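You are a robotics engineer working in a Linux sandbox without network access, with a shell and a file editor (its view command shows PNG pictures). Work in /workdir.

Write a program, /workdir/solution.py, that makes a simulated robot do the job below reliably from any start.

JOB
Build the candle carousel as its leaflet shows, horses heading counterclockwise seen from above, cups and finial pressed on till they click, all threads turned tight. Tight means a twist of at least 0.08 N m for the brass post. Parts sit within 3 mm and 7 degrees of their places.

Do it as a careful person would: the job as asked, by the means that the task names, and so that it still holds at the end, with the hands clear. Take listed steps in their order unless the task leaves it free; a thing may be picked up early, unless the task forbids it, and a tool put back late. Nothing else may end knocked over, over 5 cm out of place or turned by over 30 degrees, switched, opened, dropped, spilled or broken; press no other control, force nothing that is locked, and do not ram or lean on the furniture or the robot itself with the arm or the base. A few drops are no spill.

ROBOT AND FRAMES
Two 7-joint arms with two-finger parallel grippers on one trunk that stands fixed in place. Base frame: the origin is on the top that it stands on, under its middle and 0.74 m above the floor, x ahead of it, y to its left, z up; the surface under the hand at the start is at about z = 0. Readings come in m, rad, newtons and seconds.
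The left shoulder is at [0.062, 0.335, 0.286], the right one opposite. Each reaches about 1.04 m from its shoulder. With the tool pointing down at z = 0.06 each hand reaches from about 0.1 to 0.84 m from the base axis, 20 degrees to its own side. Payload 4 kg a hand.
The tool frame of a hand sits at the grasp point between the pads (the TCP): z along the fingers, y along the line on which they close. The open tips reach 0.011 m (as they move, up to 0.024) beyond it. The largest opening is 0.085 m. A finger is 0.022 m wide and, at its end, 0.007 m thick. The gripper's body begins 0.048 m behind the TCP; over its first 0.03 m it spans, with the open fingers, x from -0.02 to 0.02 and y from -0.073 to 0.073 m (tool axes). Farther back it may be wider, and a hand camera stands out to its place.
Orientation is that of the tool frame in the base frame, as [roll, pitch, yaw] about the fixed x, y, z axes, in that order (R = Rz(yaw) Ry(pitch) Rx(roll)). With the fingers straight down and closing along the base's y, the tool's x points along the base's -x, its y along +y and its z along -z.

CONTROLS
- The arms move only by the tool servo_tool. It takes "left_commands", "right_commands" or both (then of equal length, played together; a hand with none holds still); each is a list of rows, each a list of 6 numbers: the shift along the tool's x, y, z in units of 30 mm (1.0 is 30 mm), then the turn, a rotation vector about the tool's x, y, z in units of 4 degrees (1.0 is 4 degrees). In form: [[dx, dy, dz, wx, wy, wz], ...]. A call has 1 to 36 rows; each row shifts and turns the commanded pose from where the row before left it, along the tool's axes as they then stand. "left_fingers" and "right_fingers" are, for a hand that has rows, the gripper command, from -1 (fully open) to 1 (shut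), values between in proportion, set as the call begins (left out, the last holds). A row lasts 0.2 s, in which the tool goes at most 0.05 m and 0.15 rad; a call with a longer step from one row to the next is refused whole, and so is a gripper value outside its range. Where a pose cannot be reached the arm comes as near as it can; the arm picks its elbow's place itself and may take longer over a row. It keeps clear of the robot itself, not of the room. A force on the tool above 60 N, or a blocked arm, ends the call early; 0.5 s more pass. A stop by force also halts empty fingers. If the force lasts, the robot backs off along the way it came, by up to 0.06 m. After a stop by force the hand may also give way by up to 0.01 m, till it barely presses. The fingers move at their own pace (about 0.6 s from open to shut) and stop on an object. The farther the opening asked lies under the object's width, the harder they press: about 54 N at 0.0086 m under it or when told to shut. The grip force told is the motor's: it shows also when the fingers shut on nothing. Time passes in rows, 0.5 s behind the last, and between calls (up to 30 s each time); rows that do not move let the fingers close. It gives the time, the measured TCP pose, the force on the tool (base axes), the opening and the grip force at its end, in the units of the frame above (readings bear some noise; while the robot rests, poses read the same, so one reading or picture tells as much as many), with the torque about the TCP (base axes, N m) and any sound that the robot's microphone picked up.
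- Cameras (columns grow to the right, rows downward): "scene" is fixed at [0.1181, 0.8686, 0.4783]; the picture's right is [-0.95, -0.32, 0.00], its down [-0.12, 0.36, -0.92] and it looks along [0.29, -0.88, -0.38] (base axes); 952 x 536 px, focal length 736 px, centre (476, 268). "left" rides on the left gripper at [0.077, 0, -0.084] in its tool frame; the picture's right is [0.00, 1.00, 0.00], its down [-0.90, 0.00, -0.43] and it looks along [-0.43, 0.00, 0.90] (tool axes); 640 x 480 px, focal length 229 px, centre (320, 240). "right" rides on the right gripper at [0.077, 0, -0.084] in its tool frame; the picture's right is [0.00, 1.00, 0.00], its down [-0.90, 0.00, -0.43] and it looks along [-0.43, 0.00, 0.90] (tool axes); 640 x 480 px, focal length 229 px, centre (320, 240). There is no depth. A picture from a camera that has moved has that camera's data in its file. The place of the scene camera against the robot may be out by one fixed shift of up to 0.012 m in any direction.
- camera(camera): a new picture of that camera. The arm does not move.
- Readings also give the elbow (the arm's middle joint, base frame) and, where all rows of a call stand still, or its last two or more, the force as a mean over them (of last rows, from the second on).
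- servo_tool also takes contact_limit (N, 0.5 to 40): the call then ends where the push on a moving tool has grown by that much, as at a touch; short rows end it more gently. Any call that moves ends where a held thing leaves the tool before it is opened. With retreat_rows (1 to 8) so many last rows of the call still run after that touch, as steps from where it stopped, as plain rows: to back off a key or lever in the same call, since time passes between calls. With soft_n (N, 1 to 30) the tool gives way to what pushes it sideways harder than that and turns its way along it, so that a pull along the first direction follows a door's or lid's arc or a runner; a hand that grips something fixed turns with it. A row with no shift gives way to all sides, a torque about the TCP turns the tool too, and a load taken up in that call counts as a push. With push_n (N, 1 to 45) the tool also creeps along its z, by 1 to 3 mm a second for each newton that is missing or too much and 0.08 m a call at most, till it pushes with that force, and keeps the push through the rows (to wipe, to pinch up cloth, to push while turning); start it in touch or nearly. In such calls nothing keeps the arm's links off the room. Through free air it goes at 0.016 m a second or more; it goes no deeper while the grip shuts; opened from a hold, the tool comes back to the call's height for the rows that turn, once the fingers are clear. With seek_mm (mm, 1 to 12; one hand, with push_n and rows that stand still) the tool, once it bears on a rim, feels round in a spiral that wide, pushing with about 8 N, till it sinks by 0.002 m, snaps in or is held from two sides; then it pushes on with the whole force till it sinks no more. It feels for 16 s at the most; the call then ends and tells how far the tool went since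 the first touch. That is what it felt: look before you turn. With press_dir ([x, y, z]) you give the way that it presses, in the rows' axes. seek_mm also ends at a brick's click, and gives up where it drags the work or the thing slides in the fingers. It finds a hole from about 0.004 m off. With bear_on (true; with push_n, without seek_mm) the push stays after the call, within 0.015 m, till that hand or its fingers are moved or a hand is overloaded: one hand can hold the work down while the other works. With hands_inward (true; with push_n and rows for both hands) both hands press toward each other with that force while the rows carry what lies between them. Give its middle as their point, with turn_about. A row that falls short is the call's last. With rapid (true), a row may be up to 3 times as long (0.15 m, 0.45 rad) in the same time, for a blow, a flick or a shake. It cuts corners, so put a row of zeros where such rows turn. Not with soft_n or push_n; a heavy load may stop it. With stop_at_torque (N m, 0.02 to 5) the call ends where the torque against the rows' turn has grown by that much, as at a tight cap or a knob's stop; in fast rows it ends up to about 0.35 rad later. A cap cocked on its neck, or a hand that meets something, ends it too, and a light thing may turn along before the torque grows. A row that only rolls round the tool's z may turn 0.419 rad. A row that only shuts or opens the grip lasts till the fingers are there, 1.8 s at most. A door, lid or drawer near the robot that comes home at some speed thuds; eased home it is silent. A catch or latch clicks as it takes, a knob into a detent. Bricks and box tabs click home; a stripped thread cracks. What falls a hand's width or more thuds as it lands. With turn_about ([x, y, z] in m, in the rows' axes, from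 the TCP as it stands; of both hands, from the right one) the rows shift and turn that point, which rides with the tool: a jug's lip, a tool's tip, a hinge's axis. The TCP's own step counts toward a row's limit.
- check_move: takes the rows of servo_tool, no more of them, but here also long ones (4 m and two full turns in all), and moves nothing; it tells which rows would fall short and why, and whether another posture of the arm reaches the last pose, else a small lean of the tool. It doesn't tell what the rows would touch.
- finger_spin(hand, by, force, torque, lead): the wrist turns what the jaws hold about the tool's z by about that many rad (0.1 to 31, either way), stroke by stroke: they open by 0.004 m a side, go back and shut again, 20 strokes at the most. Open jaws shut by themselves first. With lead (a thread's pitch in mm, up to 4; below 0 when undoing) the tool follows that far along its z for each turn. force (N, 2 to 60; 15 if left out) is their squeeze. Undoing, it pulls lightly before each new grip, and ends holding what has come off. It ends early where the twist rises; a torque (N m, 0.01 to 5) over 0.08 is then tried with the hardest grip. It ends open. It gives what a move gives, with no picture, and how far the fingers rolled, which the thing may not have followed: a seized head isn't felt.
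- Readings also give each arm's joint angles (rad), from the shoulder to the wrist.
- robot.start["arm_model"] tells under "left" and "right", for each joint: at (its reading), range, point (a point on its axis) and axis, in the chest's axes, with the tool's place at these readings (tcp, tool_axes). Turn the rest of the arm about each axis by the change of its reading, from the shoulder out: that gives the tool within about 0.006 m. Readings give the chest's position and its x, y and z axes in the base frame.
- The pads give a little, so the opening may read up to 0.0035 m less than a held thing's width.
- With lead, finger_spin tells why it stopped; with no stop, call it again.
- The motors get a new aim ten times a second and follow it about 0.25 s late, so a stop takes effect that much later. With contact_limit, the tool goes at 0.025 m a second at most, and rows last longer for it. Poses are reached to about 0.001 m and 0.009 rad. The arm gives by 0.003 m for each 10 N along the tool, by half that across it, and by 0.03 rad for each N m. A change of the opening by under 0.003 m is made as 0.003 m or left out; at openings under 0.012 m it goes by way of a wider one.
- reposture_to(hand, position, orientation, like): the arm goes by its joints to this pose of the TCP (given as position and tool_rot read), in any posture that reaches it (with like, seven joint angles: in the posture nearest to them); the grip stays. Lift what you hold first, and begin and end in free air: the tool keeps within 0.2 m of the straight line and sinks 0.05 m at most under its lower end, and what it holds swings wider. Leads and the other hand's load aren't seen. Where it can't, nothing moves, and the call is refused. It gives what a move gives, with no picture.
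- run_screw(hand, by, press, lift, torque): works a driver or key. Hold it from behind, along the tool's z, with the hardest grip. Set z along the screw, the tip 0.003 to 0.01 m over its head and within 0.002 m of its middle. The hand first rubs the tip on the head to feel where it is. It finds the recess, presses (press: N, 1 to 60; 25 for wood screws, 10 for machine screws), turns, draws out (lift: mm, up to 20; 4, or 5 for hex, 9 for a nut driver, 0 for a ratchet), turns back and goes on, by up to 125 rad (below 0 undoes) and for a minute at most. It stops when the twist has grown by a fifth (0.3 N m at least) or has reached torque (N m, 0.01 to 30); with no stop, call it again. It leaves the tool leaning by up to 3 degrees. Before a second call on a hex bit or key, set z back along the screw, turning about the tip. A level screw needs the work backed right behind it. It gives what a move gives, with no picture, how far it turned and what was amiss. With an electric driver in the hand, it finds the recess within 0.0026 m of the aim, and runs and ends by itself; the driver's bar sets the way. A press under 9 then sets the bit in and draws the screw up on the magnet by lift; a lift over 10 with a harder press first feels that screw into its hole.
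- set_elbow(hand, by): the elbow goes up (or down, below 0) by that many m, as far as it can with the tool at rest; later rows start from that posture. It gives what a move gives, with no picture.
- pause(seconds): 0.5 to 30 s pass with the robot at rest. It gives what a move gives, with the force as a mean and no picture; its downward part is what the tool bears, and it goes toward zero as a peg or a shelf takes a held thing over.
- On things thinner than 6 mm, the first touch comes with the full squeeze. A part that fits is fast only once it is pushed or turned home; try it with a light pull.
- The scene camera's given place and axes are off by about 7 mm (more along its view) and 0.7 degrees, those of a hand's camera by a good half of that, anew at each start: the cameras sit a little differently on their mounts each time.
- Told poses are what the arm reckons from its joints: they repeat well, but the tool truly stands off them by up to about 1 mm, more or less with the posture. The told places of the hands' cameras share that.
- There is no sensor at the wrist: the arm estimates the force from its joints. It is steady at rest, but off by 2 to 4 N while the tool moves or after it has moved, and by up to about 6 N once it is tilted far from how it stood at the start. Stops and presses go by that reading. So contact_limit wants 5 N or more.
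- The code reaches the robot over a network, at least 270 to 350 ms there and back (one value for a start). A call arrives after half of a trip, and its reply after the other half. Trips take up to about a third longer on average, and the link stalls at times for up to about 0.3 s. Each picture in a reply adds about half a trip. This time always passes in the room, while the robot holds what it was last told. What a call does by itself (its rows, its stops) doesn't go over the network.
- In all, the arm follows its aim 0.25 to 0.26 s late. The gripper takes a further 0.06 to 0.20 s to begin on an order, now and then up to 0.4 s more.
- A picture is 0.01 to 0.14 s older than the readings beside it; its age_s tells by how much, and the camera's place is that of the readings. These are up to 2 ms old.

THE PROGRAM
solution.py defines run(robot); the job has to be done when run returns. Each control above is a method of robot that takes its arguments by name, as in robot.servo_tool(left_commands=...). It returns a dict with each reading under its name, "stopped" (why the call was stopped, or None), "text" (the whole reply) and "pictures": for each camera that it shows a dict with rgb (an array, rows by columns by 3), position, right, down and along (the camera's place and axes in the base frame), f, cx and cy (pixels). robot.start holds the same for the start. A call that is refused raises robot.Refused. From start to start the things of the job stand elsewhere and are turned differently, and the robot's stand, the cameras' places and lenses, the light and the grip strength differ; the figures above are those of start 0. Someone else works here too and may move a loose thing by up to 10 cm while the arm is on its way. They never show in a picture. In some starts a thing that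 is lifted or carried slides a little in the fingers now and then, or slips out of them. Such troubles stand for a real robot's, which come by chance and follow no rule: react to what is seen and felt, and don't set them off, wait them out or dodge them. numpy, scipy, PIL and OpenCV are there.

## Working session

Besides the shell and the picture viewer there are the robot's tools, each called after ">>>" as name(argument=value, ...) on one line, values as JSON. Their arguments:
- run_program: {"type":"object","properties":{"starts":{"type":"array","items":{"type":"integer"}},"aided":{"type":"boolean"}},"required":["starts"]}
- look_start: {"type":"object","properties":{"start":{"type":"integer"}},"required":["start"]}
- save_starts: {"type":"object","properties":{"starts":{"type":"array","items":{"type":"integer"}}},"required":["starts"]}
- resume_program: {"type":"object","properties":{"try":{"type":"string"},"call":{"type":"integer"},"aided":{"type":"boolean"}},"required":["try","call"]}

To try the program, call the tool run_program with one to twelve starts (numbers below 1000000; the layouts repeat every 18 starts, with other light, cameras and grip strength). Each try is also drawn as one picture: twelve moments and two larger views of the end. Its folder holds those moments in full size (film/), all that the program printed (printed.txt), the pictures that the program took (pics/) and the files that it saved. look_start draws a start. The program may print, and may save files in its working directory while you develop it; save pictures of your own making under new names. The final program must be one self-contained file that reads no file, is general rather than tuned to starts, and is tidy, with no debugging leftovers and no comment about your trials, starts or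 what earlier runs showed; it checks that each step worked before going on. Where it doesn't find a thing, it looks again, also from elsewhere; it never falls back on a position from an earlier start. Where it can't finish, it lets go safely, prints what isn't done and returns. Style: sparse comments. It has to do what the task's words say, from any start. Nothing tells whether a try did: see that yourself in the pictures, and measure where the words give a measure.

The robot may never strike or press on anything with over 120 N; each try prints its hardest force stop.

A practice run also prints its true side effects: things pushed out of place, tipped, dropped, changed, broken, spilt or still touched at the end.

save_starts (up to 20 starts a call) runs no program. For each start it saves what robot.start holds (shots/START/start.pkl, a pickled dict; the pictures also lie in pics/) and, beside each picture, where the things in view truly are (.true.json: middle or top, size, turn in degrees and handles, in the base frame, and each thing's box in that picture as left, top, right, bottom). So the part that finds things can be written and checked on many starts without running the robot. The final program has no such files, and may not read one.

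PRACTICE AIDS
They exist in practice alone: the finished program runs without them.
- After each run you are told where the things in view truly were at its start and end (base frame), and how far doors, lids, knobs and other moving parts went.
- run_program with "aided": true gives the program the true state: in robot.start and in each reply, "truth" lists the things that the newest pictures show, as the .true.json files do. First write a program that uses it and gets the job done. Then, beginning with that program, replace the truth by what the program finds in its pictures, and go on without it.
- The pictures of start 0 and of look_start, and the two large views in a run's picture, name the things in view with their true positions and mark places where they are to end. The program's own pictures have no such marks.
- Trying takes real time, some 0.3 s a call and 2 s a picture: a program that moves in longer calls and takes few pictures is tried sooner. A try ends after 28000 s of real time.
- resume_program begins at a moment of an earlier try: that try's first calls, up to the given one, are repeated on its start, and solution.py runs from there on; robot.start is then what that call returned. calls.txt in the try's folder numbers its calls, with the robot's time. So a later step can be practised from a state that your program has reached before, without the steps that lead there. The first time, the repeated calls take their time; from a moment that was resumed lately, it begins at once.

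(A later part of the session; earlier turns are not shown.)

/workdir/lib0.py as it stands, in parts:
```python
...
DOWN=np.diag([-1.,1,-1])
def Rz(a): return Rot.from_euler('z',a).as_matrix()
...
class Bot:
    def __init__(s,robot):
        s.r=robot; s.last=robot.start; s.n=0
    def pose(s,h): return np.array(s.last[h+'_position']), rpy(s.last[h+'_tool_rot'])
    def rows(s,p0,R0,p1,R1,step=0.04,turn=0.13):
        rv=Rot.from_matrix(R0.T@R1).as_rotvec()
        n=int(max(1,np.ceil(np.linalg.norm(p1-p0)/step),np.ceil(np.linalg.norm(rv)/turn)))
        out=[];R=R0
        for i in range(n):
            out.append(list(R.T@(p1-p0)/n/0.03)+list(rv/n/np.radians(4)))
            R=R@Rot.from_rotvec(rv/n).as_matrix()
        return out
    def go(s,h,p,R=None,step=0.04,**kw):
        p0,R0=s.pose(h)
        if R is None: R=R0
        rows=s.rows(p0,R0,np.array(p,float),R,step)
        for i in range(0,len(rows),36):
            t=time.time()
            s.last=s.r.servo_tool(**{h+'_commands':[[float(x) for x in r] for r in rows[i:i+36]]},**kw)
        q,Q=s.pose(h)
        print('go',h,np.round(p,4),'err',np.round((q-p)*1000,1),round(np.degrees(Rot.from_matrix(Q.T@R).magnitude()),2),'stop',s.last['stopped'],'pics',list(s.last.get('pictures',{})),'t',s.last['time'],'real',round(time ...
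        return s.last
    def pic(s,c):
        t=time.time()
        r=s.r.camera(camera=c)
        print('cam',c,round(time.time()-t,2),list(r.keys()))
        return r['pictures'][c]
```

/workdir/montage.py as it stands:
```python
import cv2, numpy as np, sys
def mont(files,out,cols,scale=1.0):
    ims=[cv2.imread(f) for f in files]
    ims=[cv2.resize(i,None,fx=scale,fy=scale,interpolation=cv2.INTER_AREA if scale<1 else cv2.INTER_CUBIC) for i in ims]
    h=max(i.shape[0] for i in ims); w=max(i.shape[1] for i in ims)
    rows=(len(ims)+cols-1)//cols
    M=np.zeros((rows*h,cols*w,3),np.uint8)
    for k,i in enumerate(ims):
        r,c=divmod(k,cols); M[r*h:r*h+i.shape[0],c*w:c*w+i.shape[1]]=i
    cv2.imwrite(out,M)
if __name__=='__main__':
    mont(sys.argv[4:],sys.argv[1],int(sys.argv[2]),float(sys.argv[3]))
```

View /workdir/v/a.png

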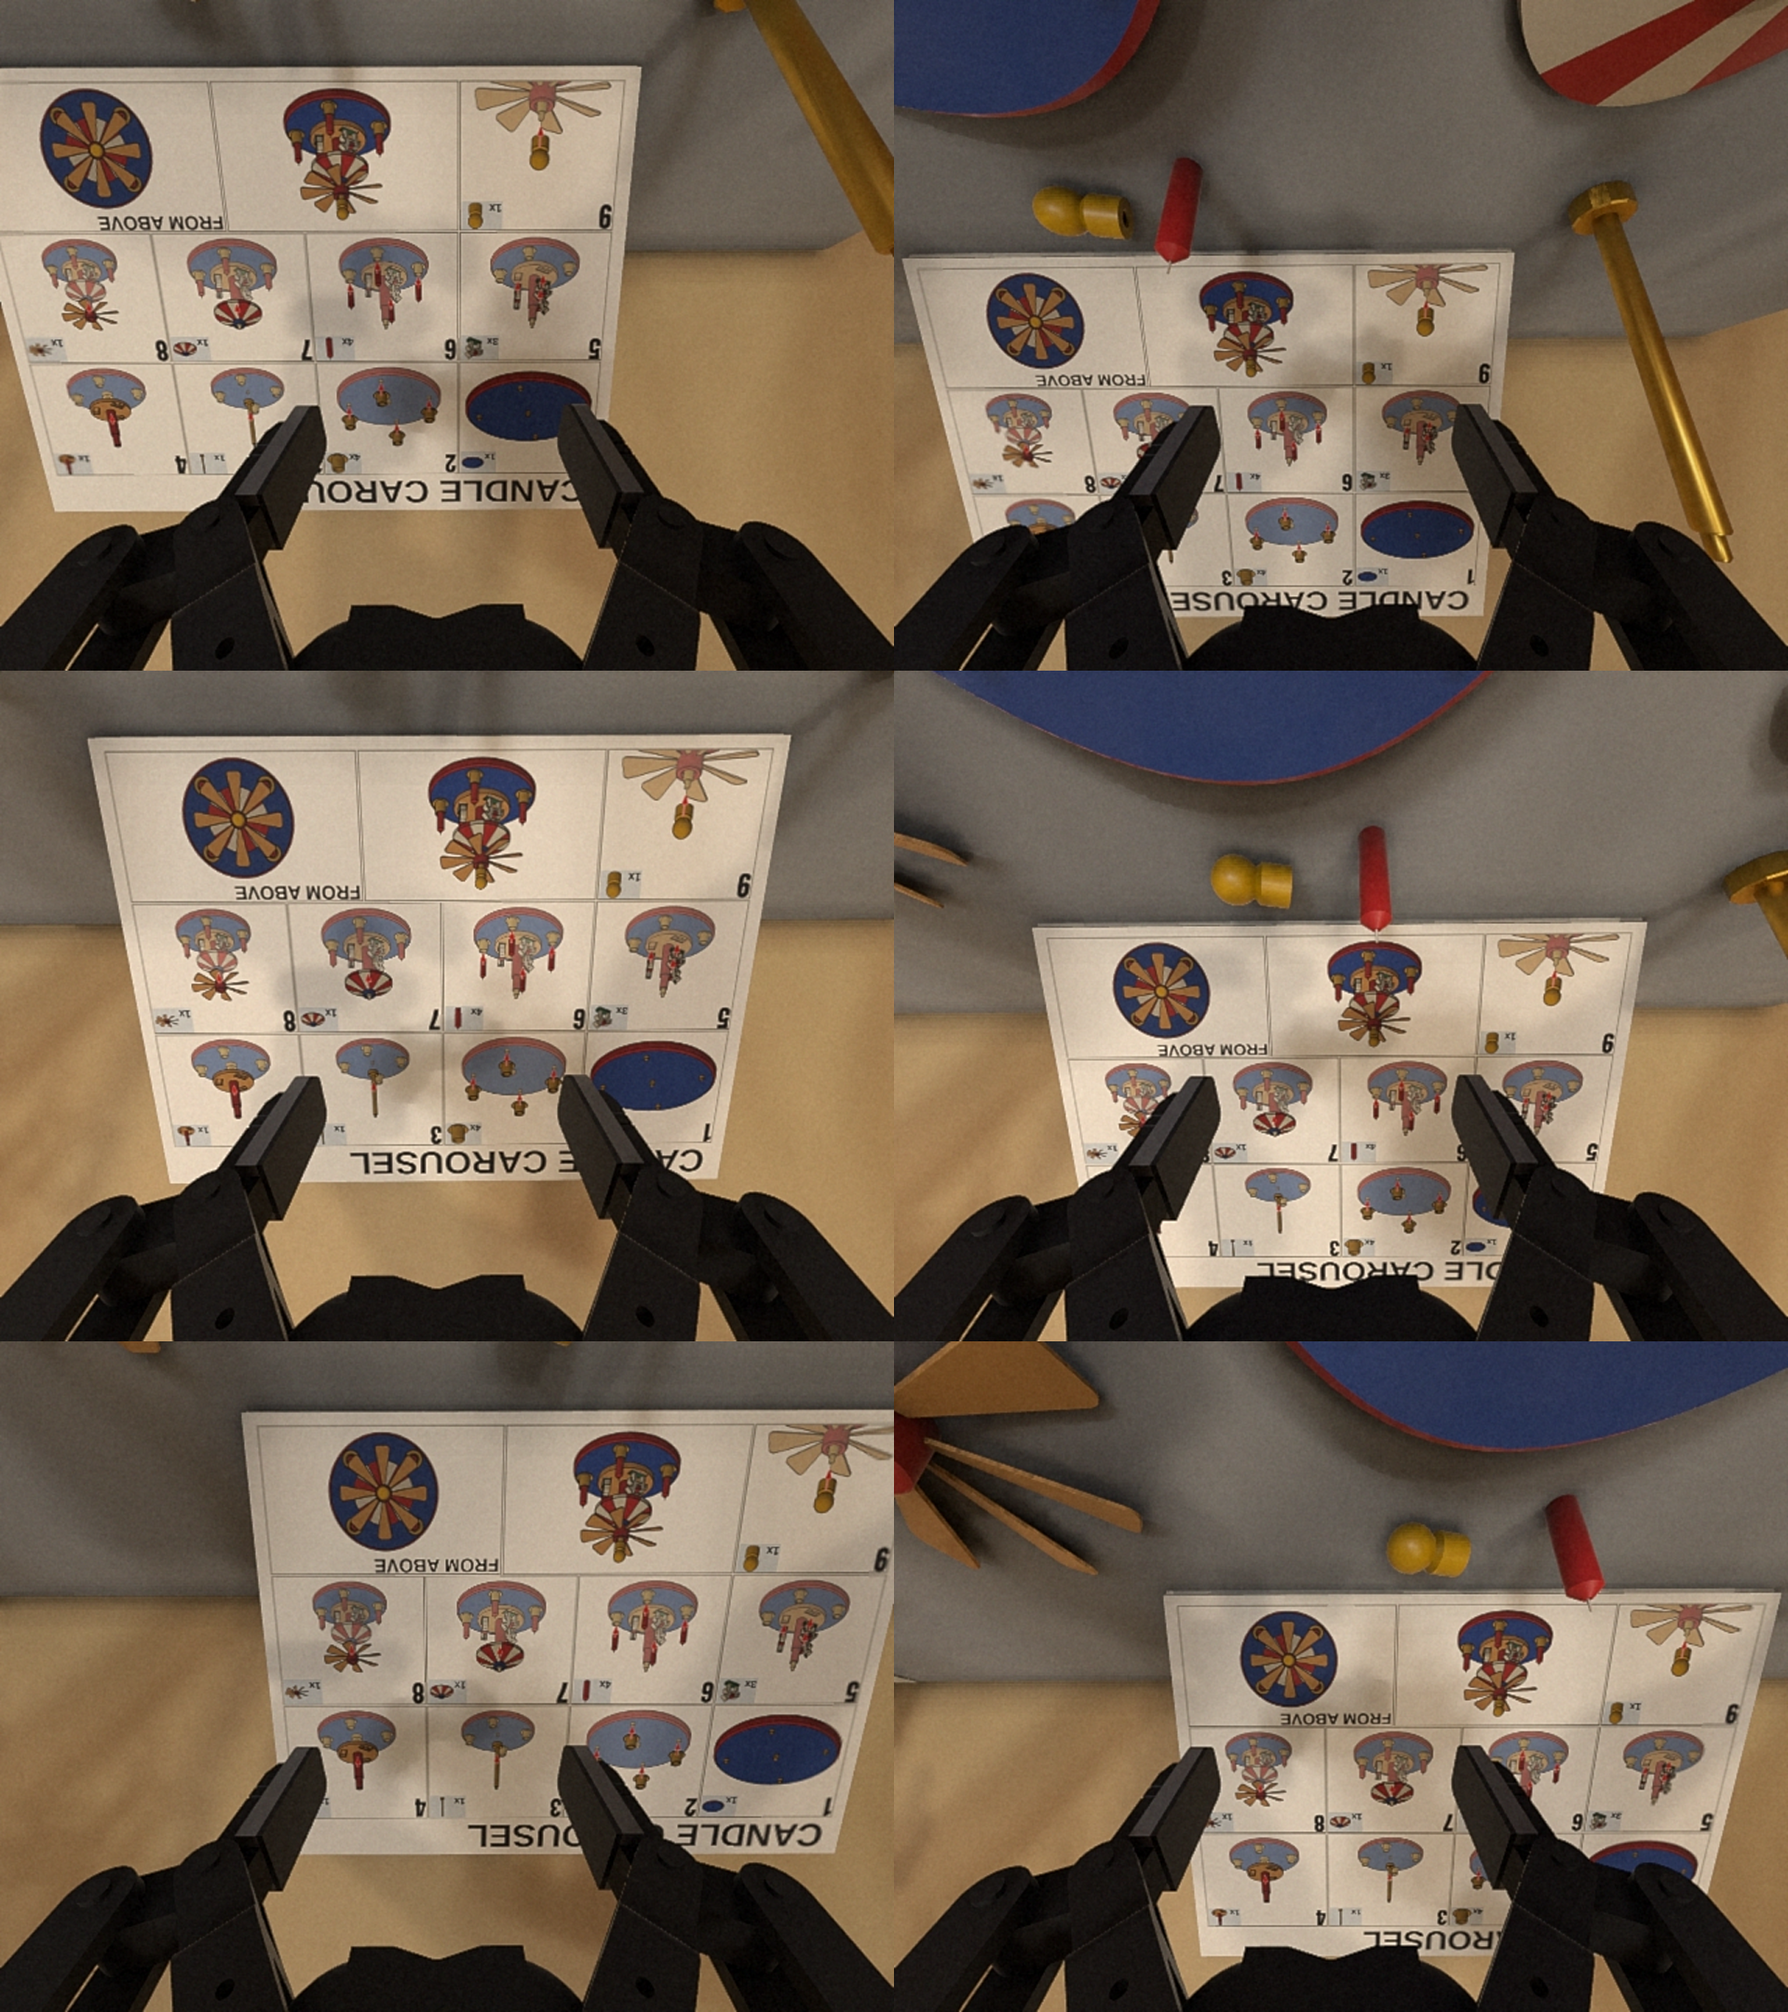

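View /workdir/runs/002_start0/film.png

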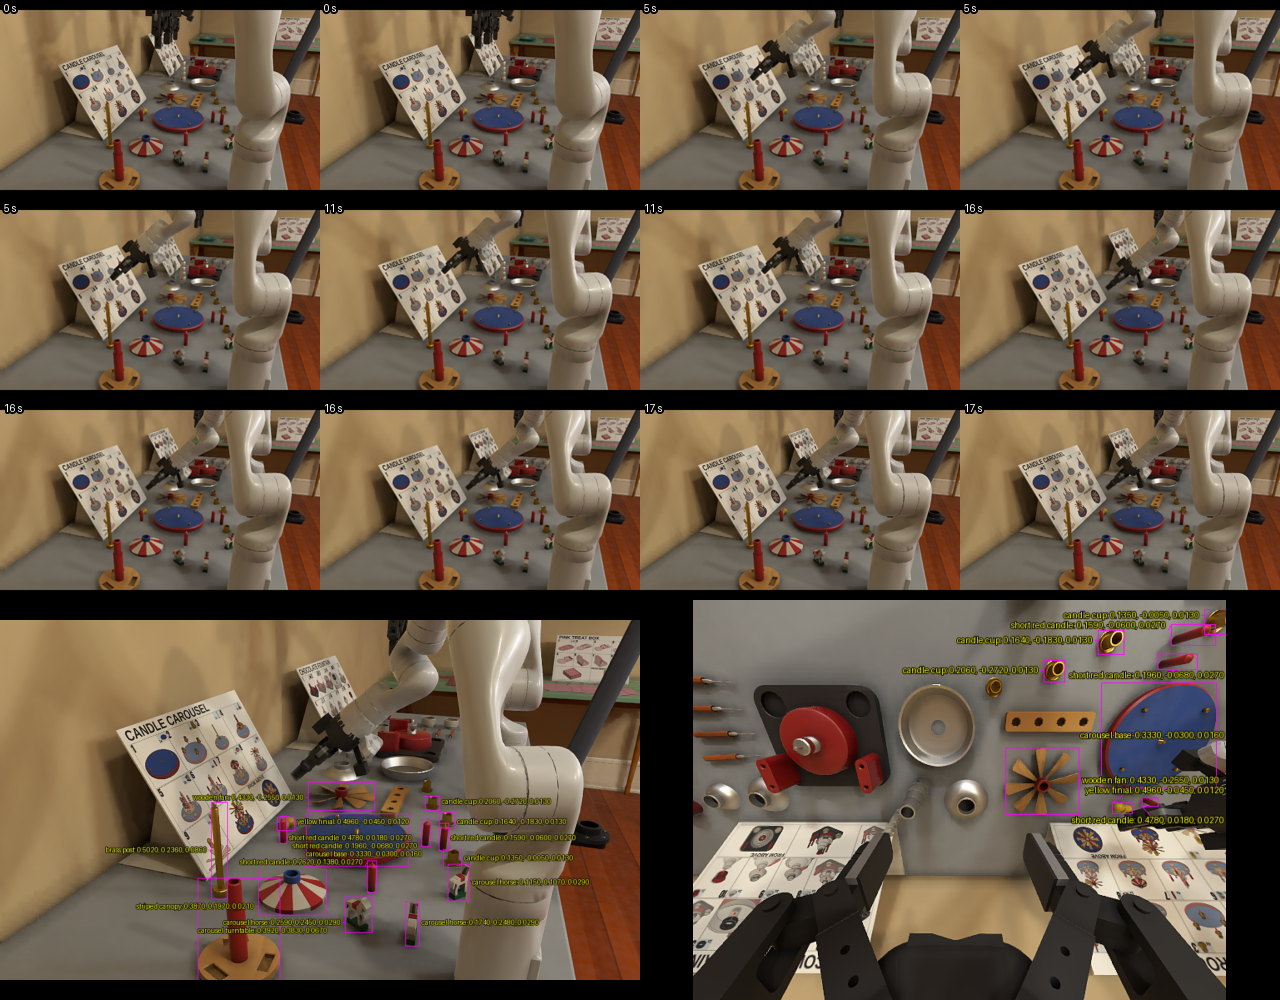

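```bash
cd /workdir; cat >> lib0.py <<'E'
    def view(s,h,target,dist,az,el,up=0):
        # camera looks along (az, -el) at target; hand camera above the fingers when up
        a=np.array([np.cos(az)*np.cos(el),np.sin(az)*np.cos(el),-np.sin(el)])
        rt=np.array([-np.sin(az),np.cos(az),0.])
        if up: rt=-rt
        dn=np.cross(a,rt)
        C=np.array([[0,1,0],[-0.9028,0,-0.43],[-0.43,0,0.9028]]).T
        R=np.stack([rt,dn,a],1)@C.T
        p=np.array(target)-a*dist-R@np.array([0.077,0,-0.084])
        return p,R
E
cat lib0.py > solution.py; cat >> solution.py <<'E'
def run(robot):
    b=Bot(robot); D=np.radians
    r=b.go('right',[0.35,-0.45,0.35])
    def shot(h,t,dist,az,el,up=0):
        p,R=b.view(h,t,dist,D(az),D(el),up)
        q,Q=b.pose(h)
        b.go(h,[q[0],q[1],max(q[2],0.25)]); b.go(h,[p[0],p[1],max(p[2],0.25)],R); b.go(h,p,R); b.pic(h)
    # leaflet
    for y in (0.1,-0.02):
        for (x,z) in ((0.685,0.19),(0.625,0.11)):
            p,R=b.view('left',[x,y,z],0.15,0,D(36))
            b.go('left',p,R); b.pic('left')
    b.go('left',[0.45,0,0.25]); b.go('left',[0.35,0,0.25],DOWN)
    def top(h,x,y,z,yaw=0):
        q,Q=b.pose(h); R=Rz(D(yaw))@DOWN
        b.go(h,[q[0],q[1],max(q[2],0.22)]); b.go(h,[x,y,max(z,0.22)],R); b.go(h,[x,y,z],R); b.pic(h)
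    top('left',0.333,-0.03,0.07)
    top('left',0.40,-0.03,0.12)
    top('left',0.262,0.245,0.09,0)
    top('left',0.32,0.245,0.09,0)
    top('left',0.392,0.383,0.17)
    top('left',0.47,0.383,0.17)
    top('left',0.387,0.197,0.07)
    top('left',0.45,0.197,0.09)
    b.go('left',[0.4,0.2,0.3])
    top('right',0.433,-0.255,0.06)
    top('right',0.50,-0.255,0.08)
    top('right',0.206,-0.272,0.05)
    top('right',0.27,-0.272,0.05)
E
```

```text
(no output)
```

>>> run_program(starts=[0])

```text
start 0: the program ran to its end; ended at 90 s after 60 calls; force stops 0; side effects: none; picture: runs/003_start0/film.png
truly, at the start (base frame, m): carousel base middle [0.333, -0.03, 0.016], turned -90.0 degrees; carousel turntable middle [0.392, 0.383, 0.067], turned -85.0 degrees; carousel horse middle [0.115, 0.107, 0.029], turned -131.0 degrees; carousel horse middle [0.259, 0.245, 0.029], turned 148.0 degrees; carousel horse middle [0.174, 0.248, 0.029], turned -86.0 degrees; striped canopy middle [0.387, 0.197, 0.021], turned 53.0 degrees; wooden fan middle [0.433, -0.255, 0.013], turned -80.0 degrees; short red candle middle [0.262, 0.138, 0.027], turned 148.0 degrees; short red candle middle [0.478, 0.018, 0.027], turned -32.0 degrees; short red candle middle [0.196, -0.068, 0.027], turned -175.0 degrees; short red candle middle [0.159, -0.06, 0.027], turned 72.0 degrees; brass post middle [0.502, 0.236, 0.086], turned 25.0 degrees; yellow finial middle [0.496, -0.045, 0.012], turned 75.0 degrees; candle cup middle [0.135, -0.005, 0.013], turned 162.0 degrees; candle cup middle [0.164, -0.183, 0.013], turned -58.0 degrees; candle cup middle [0.206, -0.272, 0.013], turned -134.0 degrees
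truly, at the end (base frame, m): carousel base middle [0.333, -0.03, 0.016], turned -90.0 degrees; carousel turntable middle [0.392, 0.383, 0.067], turned -85.0 degrees; carousel horse middle [0.115, 0.107, 0.029], turned -131.0 degrees; carousel horse middle [0.259, 0.245, 0.029], turned 148.0 degrees; carousel horse middle [0.174, 0.248, 0.029], turned -86.0 degrees; striped canopy middle [0.387, 0.197, 0.021], turned 53.0 degrees; wooden fan middle [0.433, -0.255, 0.013], turned -80.0 degrees; short red candle middle [0.262, 0.138, 0.027], turned 148.0 degrees; short red candle middle [0.478, 0.018, 0.027], turned -32.0 degrees; short red candle middle [0.196, -0.068, 0.027], turned -175.0 degrees; short red candle middle [0.159, -0.06, 0.027], turned 72.0 degrees; brass post middle [0.502, 0.236, 0.086], turned 25.0 degrees; yellow finial middle [0.496, -0.045, 0.012], turned 75.0 degrees; candle cup middle [0.135, -0.005, 0.013], turned 162.0 degrees; candle cup middle [0.164, -0.183, 0.013], turned -58.0 degrees; candle cup middle [0.206, -0.272, 0.013], turned -134.0 degrees
[ 0.  -0.4 -0.4] 0.47 stop None pics [] t 45.3 real 0.5
cam left 0.63 ['stopped', 'text', 'taken', 'pictures']
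go left [0.392  0.3826 0.22  ] err [ 0.  -0.3  0.5] 0.24 stop None pics [] t 47.1 real 0.59
go left [0.47  0.383 0.22 ] err [-0.5  1.4 -0.2] 0.46 stop None pics [] t 49.1 real 0.75
go left [0.47  0.383 0.17 ] err [-0.3 -0.9 -0.5] 0.47 stop None pics [] t 50.5 real 0.51
cam left 0.61 ['stopped', 'text', 'taken', 'pictures']
go left [0.4697 0.3821 0.22  ] err [0.5 0.1 0.3] 0.11 stop None pics [] t 53.0 real 0.85
go left [0.387 0.197 0.22 ] err [-0.2 -0.4 -0.7] 0.44 stop None pics [] t 55.1 real 0.82
go left [0.387 0.197 0.07 ] err [-0.1 -0.4 -0.2] 0.45 stop None pics [] t 56.8 real 0.65
cam left 0.63 ['stopped', 'text', 'taken', 'pictures']
go left [0.3869 0.1966 0.22  ] err [-0.4  0.1 -0.4] 0.32 stop None pics [] t 59.0 real 0.72
go left [0.45  0.197 0.22 ] err [-0.3  0.2  0.6] 0.35 stop None pics [] t 60.9 real 0.73
go left [0.45  0.197 0.09 ] err [-0.4 -0.6  0.1] 0.12 stop None pics [] t 62.6 real 0.66
cam left 0.68 ['stopped', 'text', 'taken', 'pictures']
go left [0.4 0.2 0.3] err [ 0.7  1.  -0.9] 0.17 stop None pics [] t 65.9 real 1.15
go right [ 0.3502 -0.45    0.3496] err [0. 0. 0.] 0.11 stop None pics [] t 67.0 real 0.4
go right [ 0.433 -0.255  0.22 ] err [0.2 0.6 0.7] 0.15 stop None pics [] t 69.2 real 0.9
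go right [ 0.433 -0.255  0.06 ] err [-0.2  0.5 -0.2] 0.15 stop None pics [] t 71.2 real 0.94
cam right 0.55 ['stopped', 'text', 'taken', 'pictures']
go right [ 0.4328 -0.2545  0.22  ] err [-0.6 -0.9  0.4] 0.33 stop None pics [] t 73.6 real 0.79
go right [ 0.5   -0.255  0.22 ] err [ 0.4  0.4 -0.3] 0.09 stop None pics [] t 75.1 real 0.61
go right [ 0.5   -0.255  0.08 ] err [-0.6  0.3 -0.1] 0.03 stop None pics [] t 76.8 real 0.84
cam right 0.55 ['stopped', 'text', 'taken', 'pictures']
go right [ 0.4994 -0.2547  0.22  ] err [-0.6 -0.4  0.3] 0.16 stop None pics [] t 79.1 real 0.83
go right [ 0.206 -0.272  0.22 ] err [0.  0.  0.2] 0.26 stop None pics [] t 81.8 real 1.06
go right [ 0.206 -0.272  0.05 ] err [ 0.9  0.2 98.8] 0.24 stop None pics [] t 83.5 real 0.84
cam right 0.52 ['stopped', 'text', 'taken', 'pictures']
go right [ 0.2069 -0.2718  0.22  ] err [ 0.  -0.7  0.7] 0.37 stop None pics [] t 85.2 real 0.6
go right [ 0.27  -0.272  0.22 ] err [ 0.3  0.5 -0.2] 0.36 stop None pics [] t 86.5 real 0.52
go right [ 0.27  -0.272  0.05 ] err [2.5 0.9 7.1] 0.46 stop None pics [] t 89.7 real 1.28
cam right 0.62 ['stopped', 'text', 'taken', 'pictures']
```

```bash
cd /workdir; python3 - <<'E'
import cv2,glob,numpy as np
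fs=sorted(f for f in glob.glob('runs/003_start0/pics/*.png') if '000_' not in f)
print(fs)
ims=[cv2.imread(f)[::-1,::-1][150:,60:580] for f in fs[:4]]
M=np.vstack([np.hstack(ims[0:3:2]),np.hstack(ims[1:4:2])])
cv2.imwrite('v/a.png',cv2.resize(M,None,fx=1.6,fy=1.6,interpolation=cv2.INTER_CUBIC))
ims=[cv2.imread(f)[:400,80:560] for f in fs[4:]]
M=np.vstack([np.hstack(ims[i:i+4]) for i in (0,4,8)])
cv2.imwrite('v/b.png',M)
E
```

```text
['runs/003_start0/pics/003_left.png', 'runs/003_start0/pics/006_left.png', 'runs/003_start0/pics/008_left.png', 'runs/003_start0/pics/011_left.png', 'runs/003_start0/pics/018_left.png', 'runs/003_start0/pics/023_left.png', 'runs/003_start0/pics/028_left.png', 'runs/003_start0/pics/034_left.png', 'runs/003_start0/pics/039_left.png', 'runs/003_start0/pics/044_left.png', 'runs/003_start0/pics/049_left.png', 'runs/003_start0/pics/054_left.png', 'runs/003_start0/pics/060_right.png', 'runs/003_start0/pics/065_right.png', 'runs/003_start0/pics/070_right.png', 'runs/003_start0/pics/075_right.png']
```

View /workdir/v/a.png

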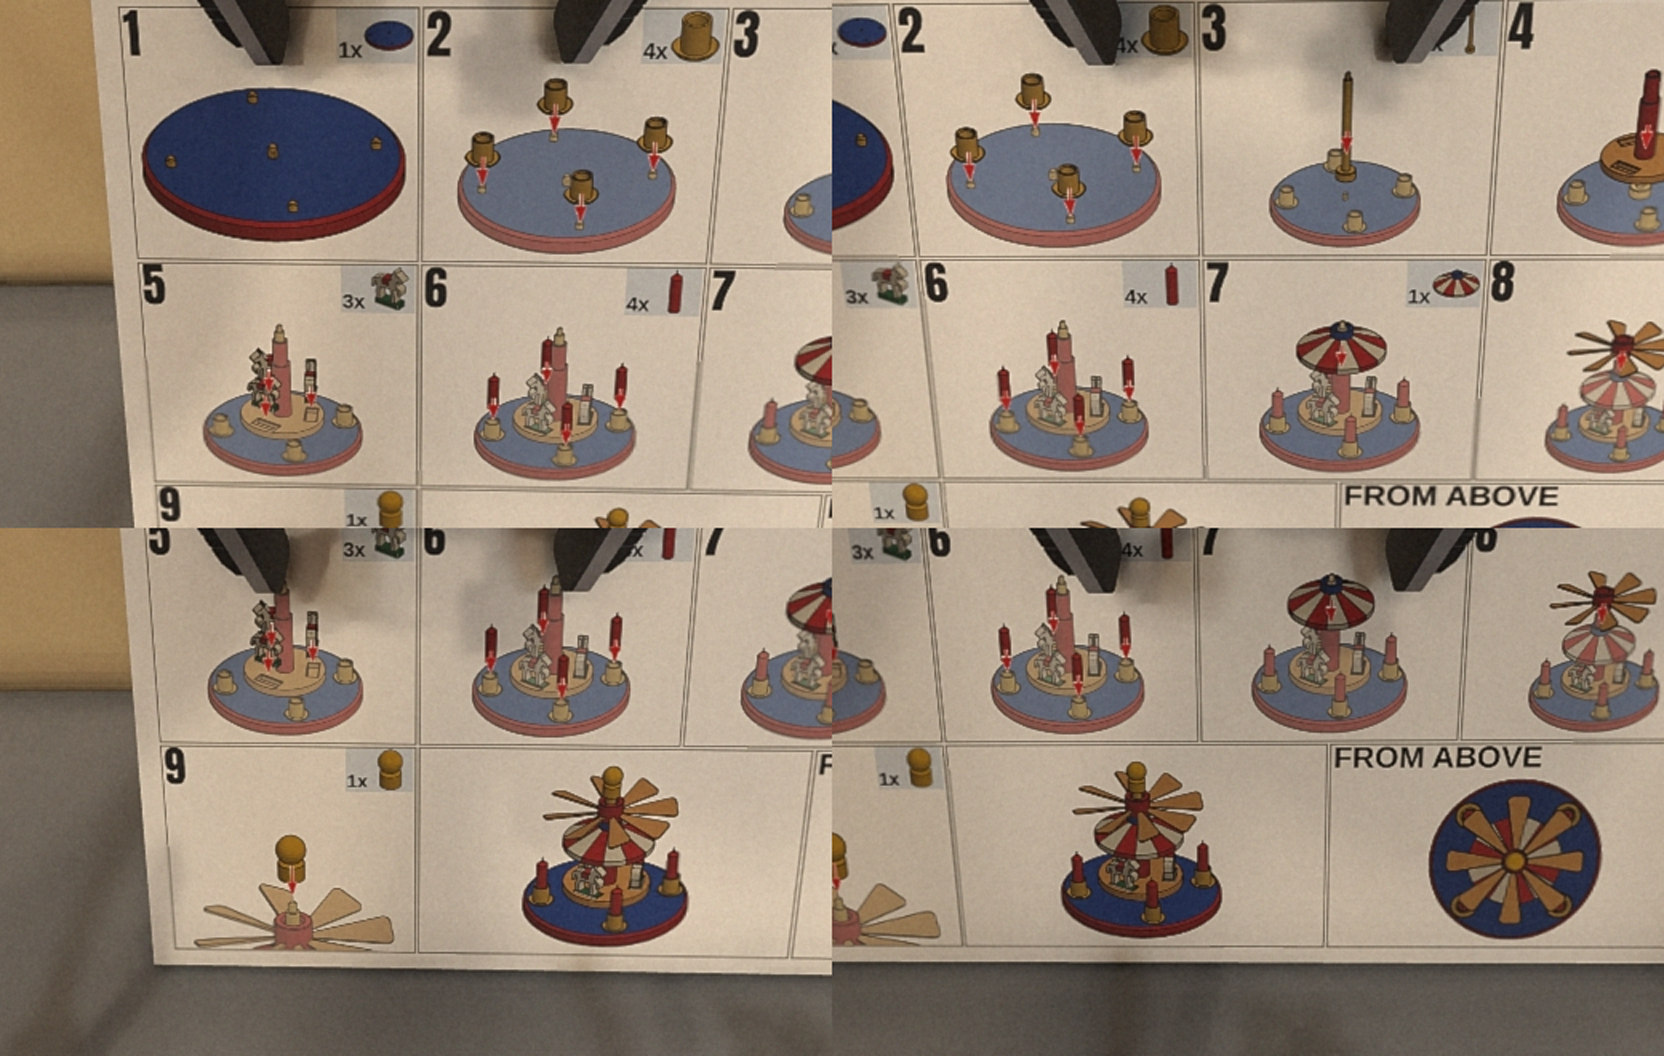

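View /workdir/v/b.png

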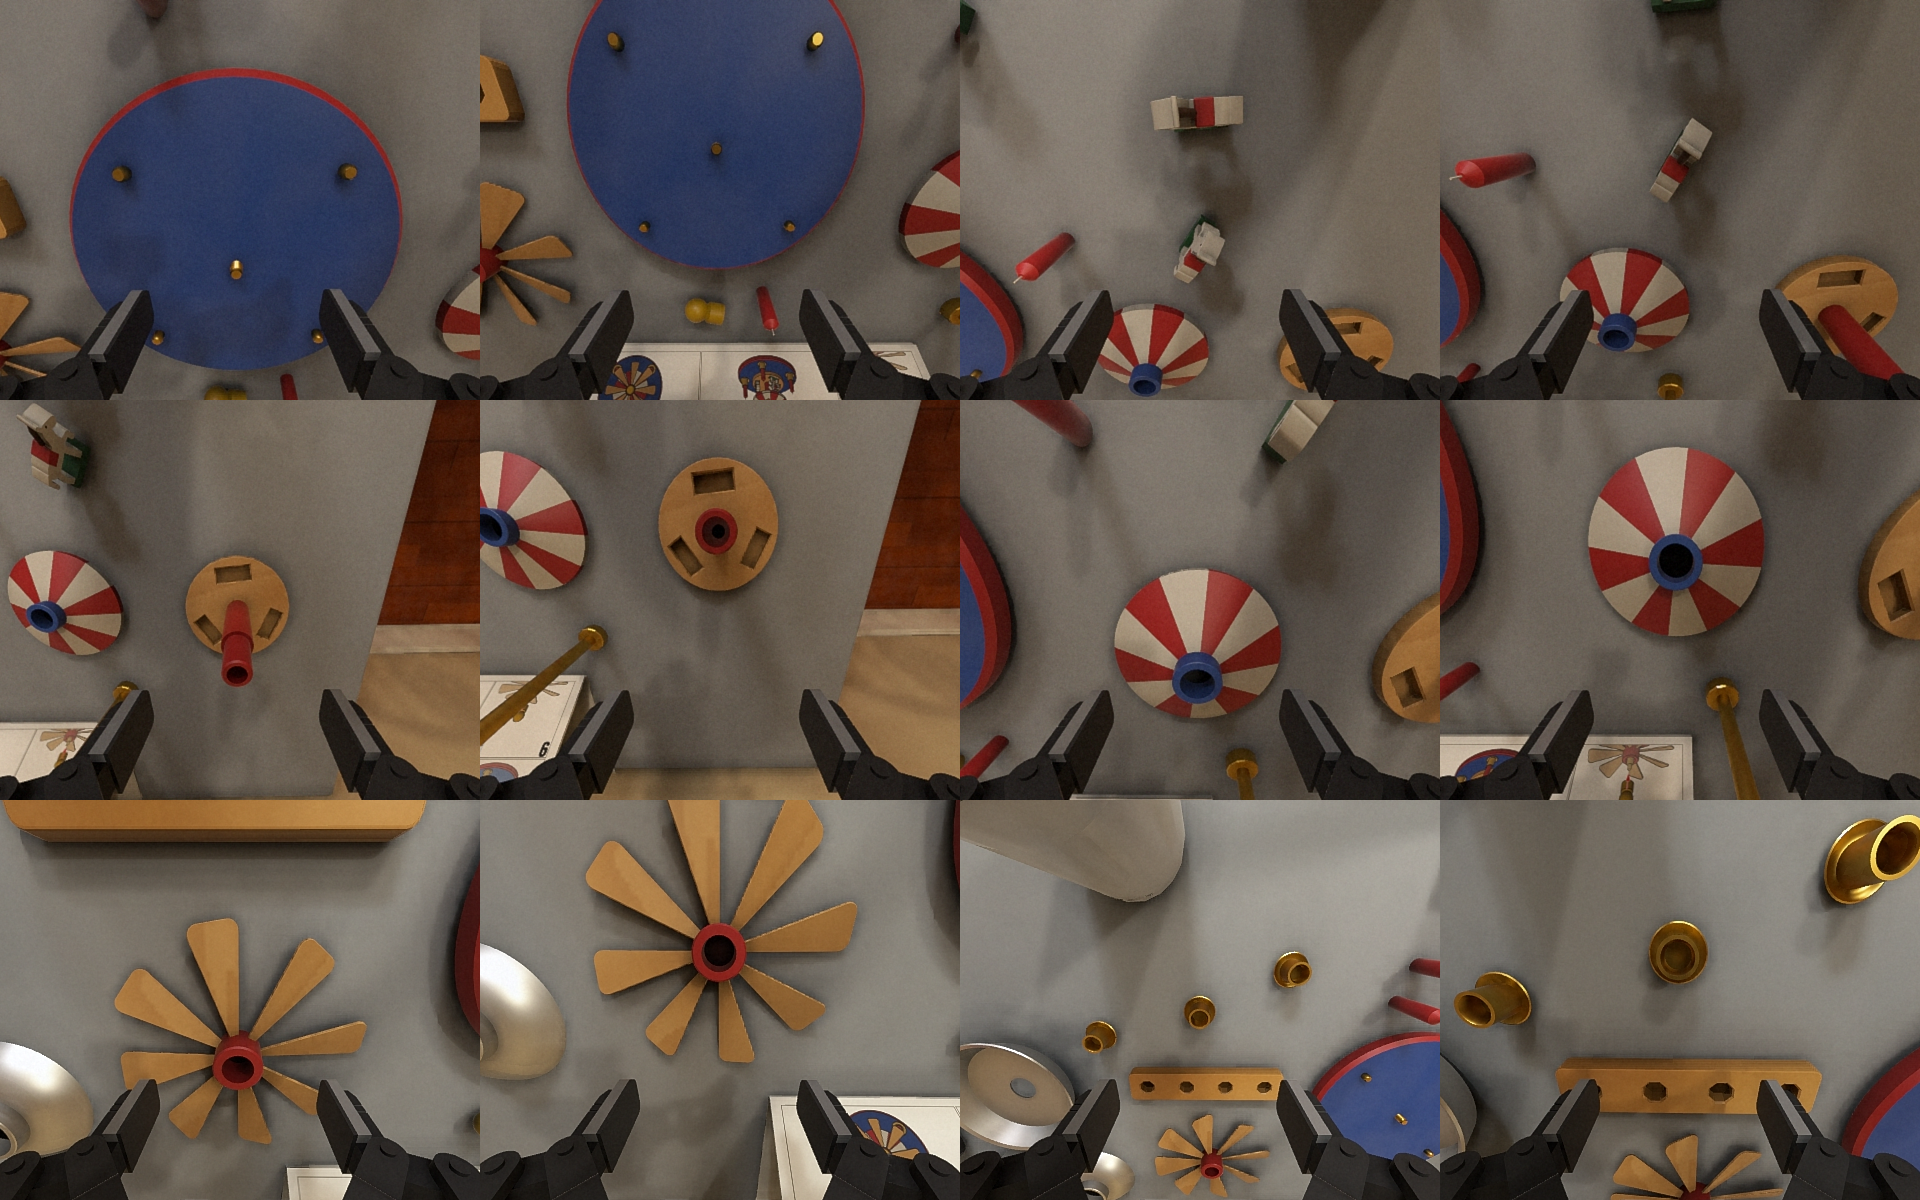

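```bash
cd /workdir
sed -i "s/print('cam',c,round(time.time()-t,2),list(r.keys()))/pass/; s/        print('go',h,np.round(p,4)/        if s.verbose or np.linalg.norm(q-p)>0.003 or s.last['stopped']: print('go',h,np.round(p,4)/; s/s.last=robot.start; s.n=0/s.last=robot.start; s.verbose=False/" lib0.py
cat lib0.py > solution.py; cat >> solution.py <<'E'
def run(robot):
    b=Bot(robot); D=np.radians
    b.go('left',[0.36,0.15,0.25],DOWN)
    p,R=b.view('right',[0.36,0.15,0.33],0.25,D(90),D(0))
    b.go('right',[0.4,-0.3,0.35],Rz(D(90))@DOWN); b.go('right',p,R)
    for yaw in (0,90):
        for f in (-1,0.3,0.7):
            b.go('left',[0.36,0.15,0.25],Rz(D(yaw))@DOWN,left_fingers=f); r=robot.pause(seconds=0.5); print(yaw,f,r['left_width'],r['left_position'],r['left_tool_rot'],r['left_joint angles']); b.pic('right'); b.pic('left')
    b.go('right',[0.4,-0.3,0.35],Rz(D(90))@DOWN)
    for tgt in ([0.2,0.3,0.03],[0.1,0.0,0.03],[0.4,-0.3,0.3],[0.4,0.1,0.1]):
        p0,R0=b.pose('left')
        t=time.time()
        r=robot.check_move(left_commands=[[float(x) for x in q] for q in b.rows(p0,R0,np.array(tgt),R0,step=0.15)])
        print(time.time()-t,r)
    r=robot.reposture_to(hand='left',position=[0.3,0.3,0.3],orientation=[3.1416,0,0]); print(r)
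    try: r=robot.reposture_to(hand='left',position=[0.0,0.0,0.1],orientation=[3.1416,0,0]); print(r)
    except robot.Refused as e: print('refused',e)
E
```

```text
(no output)
```

>>> run_program(starts=[0], aided=true)

```text
start 0: the program ran to its end; ended at 41 s after 34 calls; force stops 0; side effects: none; picture: runs/004_start0/film.png
truly, at the start (base frame, m): carousel base middle [0.333, -0.03, 0.016], turned -90.0 degrees; carousel turntable middle [0.392, 0.383, 0.067], turned -85.0 degrees; carousel horse middle [0.115, 0.107, 0.029], turned -131.0 degrees; carousel horse middle [0.259, 0.245, 0.029], turned 148.0 degrees; carousel horse middle [0.174, 0.248, 0.029], turned -86.0 degrees; striped canopy middle [0.387, 0.197, 0.021], turned 53.0 degrees; wooden fan middle [0.433, -0.255, 0.013], turned -80.0 degrees; short red candle middle [0.262, 0.138, 0.027], turned 148.0 degrees; short red candle middle [0.478, 0.018, 0.027], turned -32.0 degrees; short red candle middle [0.196, -0.068, 0.027], turned -175.0 degrees; short red candle middle [0.159, -0.06, 0.027], turned 72.0 degrees; brass post middle [0.502, 0.236, 0.086], turned 25.0 degrees; yellow finial middle [0.496, -0.045, 0.012], turned 75.0 degrees; candle cup middle [0.135, -0.005, 0.013], turned 162.0 degrees; candle cup middle [0.164, -0.183, 0.013], turned -58.0 degrees; candle cup middle [0.206, -0.272, 0.013], turned -134.0 degrees
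truly, at the end (base frame, m): carousel base middle [0.333, -0.03, 0.016], turned -90.0 degrees; carousel turntable middle [0.392, 0.383, 0.067], turned -85.0 degrees; carousel horse middle [0.115, 0.107, 0.029], turned -131.0 degrees; carousel horse middle [0.259, 0.245, 0.029], turned 148.0 degrees; carousel horse middle [0.174, 0.248, 0.029], turned -86.0 degrees; striped canopy middle [0.387, 0.197, 0.021], turned 53.0 degrees; wooden fan middle [0.433, -0.255, 0.013], turned -80.0 degrees; short red candle middle [0.262, 0.138, 0.027], turned 148.0 degrees; short red candle middle [0.478, 0.018, 0.027], turned -32.0 degrees; short red candle middle [0.196, -0.068, 0.027], turned -175.0 degrees; short red candle middle [0.159, -0.06, 0.027], turned 72.0 degrees; brass post middle [0.502, 0.236, 0.086], turned 25.0 degrees; yellow finial middle [0.496, -0.045, 0.012], turned 75.0 degrees; candle cup middle [0.135, -0.005, 0.013], turned 162.0 degrees; candle cup middle [0.164, -0.183, 0.013], turned -58.0 degrees; candle cup middle [0.206, -0.272, 0.013], turned -134.0 degrees
hest position': [0.0001, -0.0001, 0.2858], 'chest axes': [[1.0, 0.0, 0.0], [0.0, 1.0, 0.0], [0.0, 0.0, 1.0]], 'truth': [{'name': 'carousel base', 'centre': [0.333, -0.03, 0.016], 'size': [0.212, 0.212, 0.032], 'yaw': -90.0, 'tilt': 0, 'foot_top_z': [0.0, 0.032]}, {'name': 'carousel turntable', 'centre': [0.392, 0.383, 0.067], 'size': [0.112, 0.112, 0.134], 'yaw': -85.0, 'tilt': 0, 'foot_top_z': [0.0, 0.134]}, {'name': 'carousel horse', 'centre': [0.115, 0.107, 0.029], 'size': [0.046, 0.014, 0.057], 'yaw': -131.0, 'tilt': 0, 'foot_top_z': [0.0, 0.057]}, {'name': 'carousel horse', 'centre': [0.259, 0.245, 0.029], 'size': [0.046, 0.014, 0.057], 'yaw': 148.0, 'tilt': 0, 'foot_top_z': [0.0, 0.057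]}, {'name': 'carousel horse', 'centre': [0.174, 0.248, 0.029], 'size': [0.046, 0.014, 0.057], 'yaw': -86.0, 'tilt': 0, 'foot_top_z': [0.0, 0.057]}, {'name': 'striped canopy', 'centre': [0.387, 0.197, 0.021], 'size': [0.116, 0.116, 0.042], 'yaw': 53.0, 'tilt': 0, 'foot_top_z': [0.0, 0.042]}, {'name': 'wooden fan', 'centre': [0.433, -0.255, 0.013], 'size': [0.168, 0.168, 0.026], 'yaw': -80.0, 'tilt': 0, 'foot_top_z': [0.0, 0.026]}, {'name': 'short red candle', 'centre': [0.262, 0.138, 0.027], 'size': [0.014, 0.014, 0.053], 'yaw': 148.0, 'tilt': 0, 'foot_top_z': [0.0, 0.053]}, {'name': 'short red candle', 'centre': [0.478, 0.018, 0.027], 'size': [0.014, 0.014, 0.053], 'yaw': -32.0, 'tilt': 0, 'foot_top_z': [0.0, 0.053]}, {'name': 'short red candle', 'centre': [0.196, -0.068, 0.027], 'size': [0.014, 0.014, 0.053], 'yaw': -175.0, 'tilt': 0, 'foot_top_z': [0.0, 0.053]}, {'name': 'short red candle', 'centre': [0.159, -0.06, 0.027], 'size': [0.014, 0.014, 0.053], 'yaw': 72.0, 'tilt': 0, 'foot_top_z': [0.0, 0.053]}, {'name': 'brass post', 'centre': [0.502, 0.236, 0.086], 'size': [0.029, 0.029, 0.172], 'yaw': 25.0, 'tilt': 0, 'foot_top_z': [0.0, 0.172]}, {'name': 'yellow finial', 'centre': [0.496, -0.045, 0.012], 'size': [0.024, 0.024, 0.04], 'yaw': 75.0, 'tilt': 88, 'foot_top_z': [-0.001, 0.025]}, {'name': 'candle cup', 'centre': [0.135, -0.005, 0.013], 'size': [0.034, 0.034, 0.026], 'yaw': 162.0, 'tilt': 0, 'foot_top_z': [0.0, 0.026]}, {'name': 'candle cup', 'centre': [0.164, -0.183, 0.013], 'size': [0.034, 0.034, 0.026], 'yaw': -58.0, 'tilt': 0, 'foot_top_z': [0.0, 0.026]}, {'name': 'candle cup', 'centre': [0.206, -0.272, 0.013], 'size': [0.034, 0.034, 0.026], 'yaw': -134.0, 'tilt': 0, 'foot_top_z': [0.0, 0.026]}], 'pictures': {}}
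refused it found no way there; nothing moved
```

```bash
cd /workdir; sed "s/'truth'.*//" runs/004_start0/printed.txt | cut -c1-900; python3 - <<'E'
import cv2,glob,numpy as np
fs=sorted(f for f in glob.glob('runs/004_start0/pics/*right.png') if '000_' not in f)
ims=[cv2.imread(f)[::-1,::-1][130:430,190:450] for f in fs]
M=np.vstack([np.hstack(ims[0:3]),np.hstack(ims[3:6])])
M=(255*(M/255.)**0.6).astype(np.uint8)
cv2.imwrite('v/a.png',cv2.resize(M,None,fx=2,fy=2,interpolation=cv2.INTER_CUBIC))
E
```

```text
go right [ 0.4  -0.3   0.35] err [ 10.3  -2.6 -14.2] 20.98 stop None pics [] t 4.6 real 1.45
0 -1 0.0851 [0.3597, 0.1501, 0.2503] [3.142, 0.0, 3.141] [0.318, 0.175, -0.255, 1.866, 0.049, 1.105, 2.548]
0 0.3 0.03 [0.3605, 0.1498, 0.2498] [-3.14, 0.002, 3.141] [0.318, 0.178, -0.255, 1.866, 0.051, 1.103, 2.55]
0 0.7 0.0129 [0.3605, 0.1498, 0.2498] [-3.14, 0.002, 3.141] [0.318, 0.178, -0.255, 1.866, 0.051, 1.103, 2.55]
90 -1 0.0847 [0.3603, 0.1504, 0.2495] [3.136, 0.0, -1.565] [0.463, 0.173, -0.082, 1.866, 0.014, 1.108, 1.016]
90 0.3 0.0303 [0.3599, 0.15, 0.2498] [-3.14, 0.004, -1.574] [0.468, 0.168, -0.086, 1.871, 0.021, 1.103, 1.014]
90 0.7 0.0126 [0.3599, 0.15, 0.2498] [-3.14, 0.004, -1.574] [0.468, 0.168, -0.086, 1.871, 0.021, 1.103, 1.014]
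go right [ 0.4  -0.3   0.35] err [-12.4  91.1   2.3] 19.31 stop None pics [] t 35.2 real 1.1
0.28274083137512207 {'stopped': None, 'text': 'left hand would fall short: row 3 (row 3: joint 4 at its end (1 is at the shoulder); short by 0.101 m and 0.0 rad; no clear posture reaches the last pose from here; it does with the tool turned by [-0.367, 0.367, 0.0] rad about the base axes)', 'left hand would fall short': 'row 3 (row 3: joint 4 at its end (1 is at the shoulder); short by 0.101 m and 0.0 rad; no clear posture reaches the last pose from here; it does with the tool turned by [-0.367, 0.367, 0.0] rad about the base axes)', 
0.3124692440032959 {'stopped': None, 'text': 'every row is in reach', 'every row is in reach': '', 
0.37118053436279297 {'stopped': None, 'text': 'left hand would fall short: row 3, 4 (row 3: the arm would meet the other arm; short by 0.031 m and 0.0 rad; no clear posture reaches the last pose from here)', 'left hand would fall short': 'row 3, 4 (row 3: the arm would meet the other arm; short by 0.031 m and 0.0 rad; no clear posture reaches the last pose from here)', 
0.1866905689239502 {'stopped': None, 'text': 'every row is in reach', 'every row is in reach': '', 
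{'stopped': None, 'text': 'time: 40.5\nleft_position: [0.3, 0.2996, 0.3001]\nleft_tool_rot: [-3.138, 0.0, -0.003]\nleft_ft_force: [0.5, -2.4, 1.1]\nleft_moment: [0.6, 0.23, -0.19]\nleft_width: 0.0126\nleft_grip_force: 0.0\nleft_joint angles: [-0.489, -0.148, -0.513, 1.997, -0.072, 1.276, 0.003]\nleft_elbow: [-0.001, 0.3051, 0.702]\nright_position: [0.3876, -0.2088, 0.3522]\nright_tool_rot: [-3.14, 0.334, -1.574]\nright_ft_force: [0.0, 3.5, 0.3]\nright_moment: [-0.38, 0.03, -0.1]\nright_width: 0.0851\nright_grip_force: 0.1\nright_joint angles: [-0.457, 1.272, -2.512, 1.707, 0.998, 2.049, 3.06]\nright_elbow: [0.413, -0.5219, 0.4131]\nchest position: [0.0001, -0.0001, 0.2858]\nchest axes: [[1.0, 0.0, 0.0], [0.0, 1.0, 0.0], [0.0, 0.0, 1.0]]', 'time': 40.5, 'left_position': [0.3, 0.2996, 0.3001], 'left_tool_rot': [-3.138, 0.0, -0.003], 'left_ft_force': [0.5, -2.4, 1.1], 'left_moment': [0.6, 0
refused it found no way there; nothing moved
```

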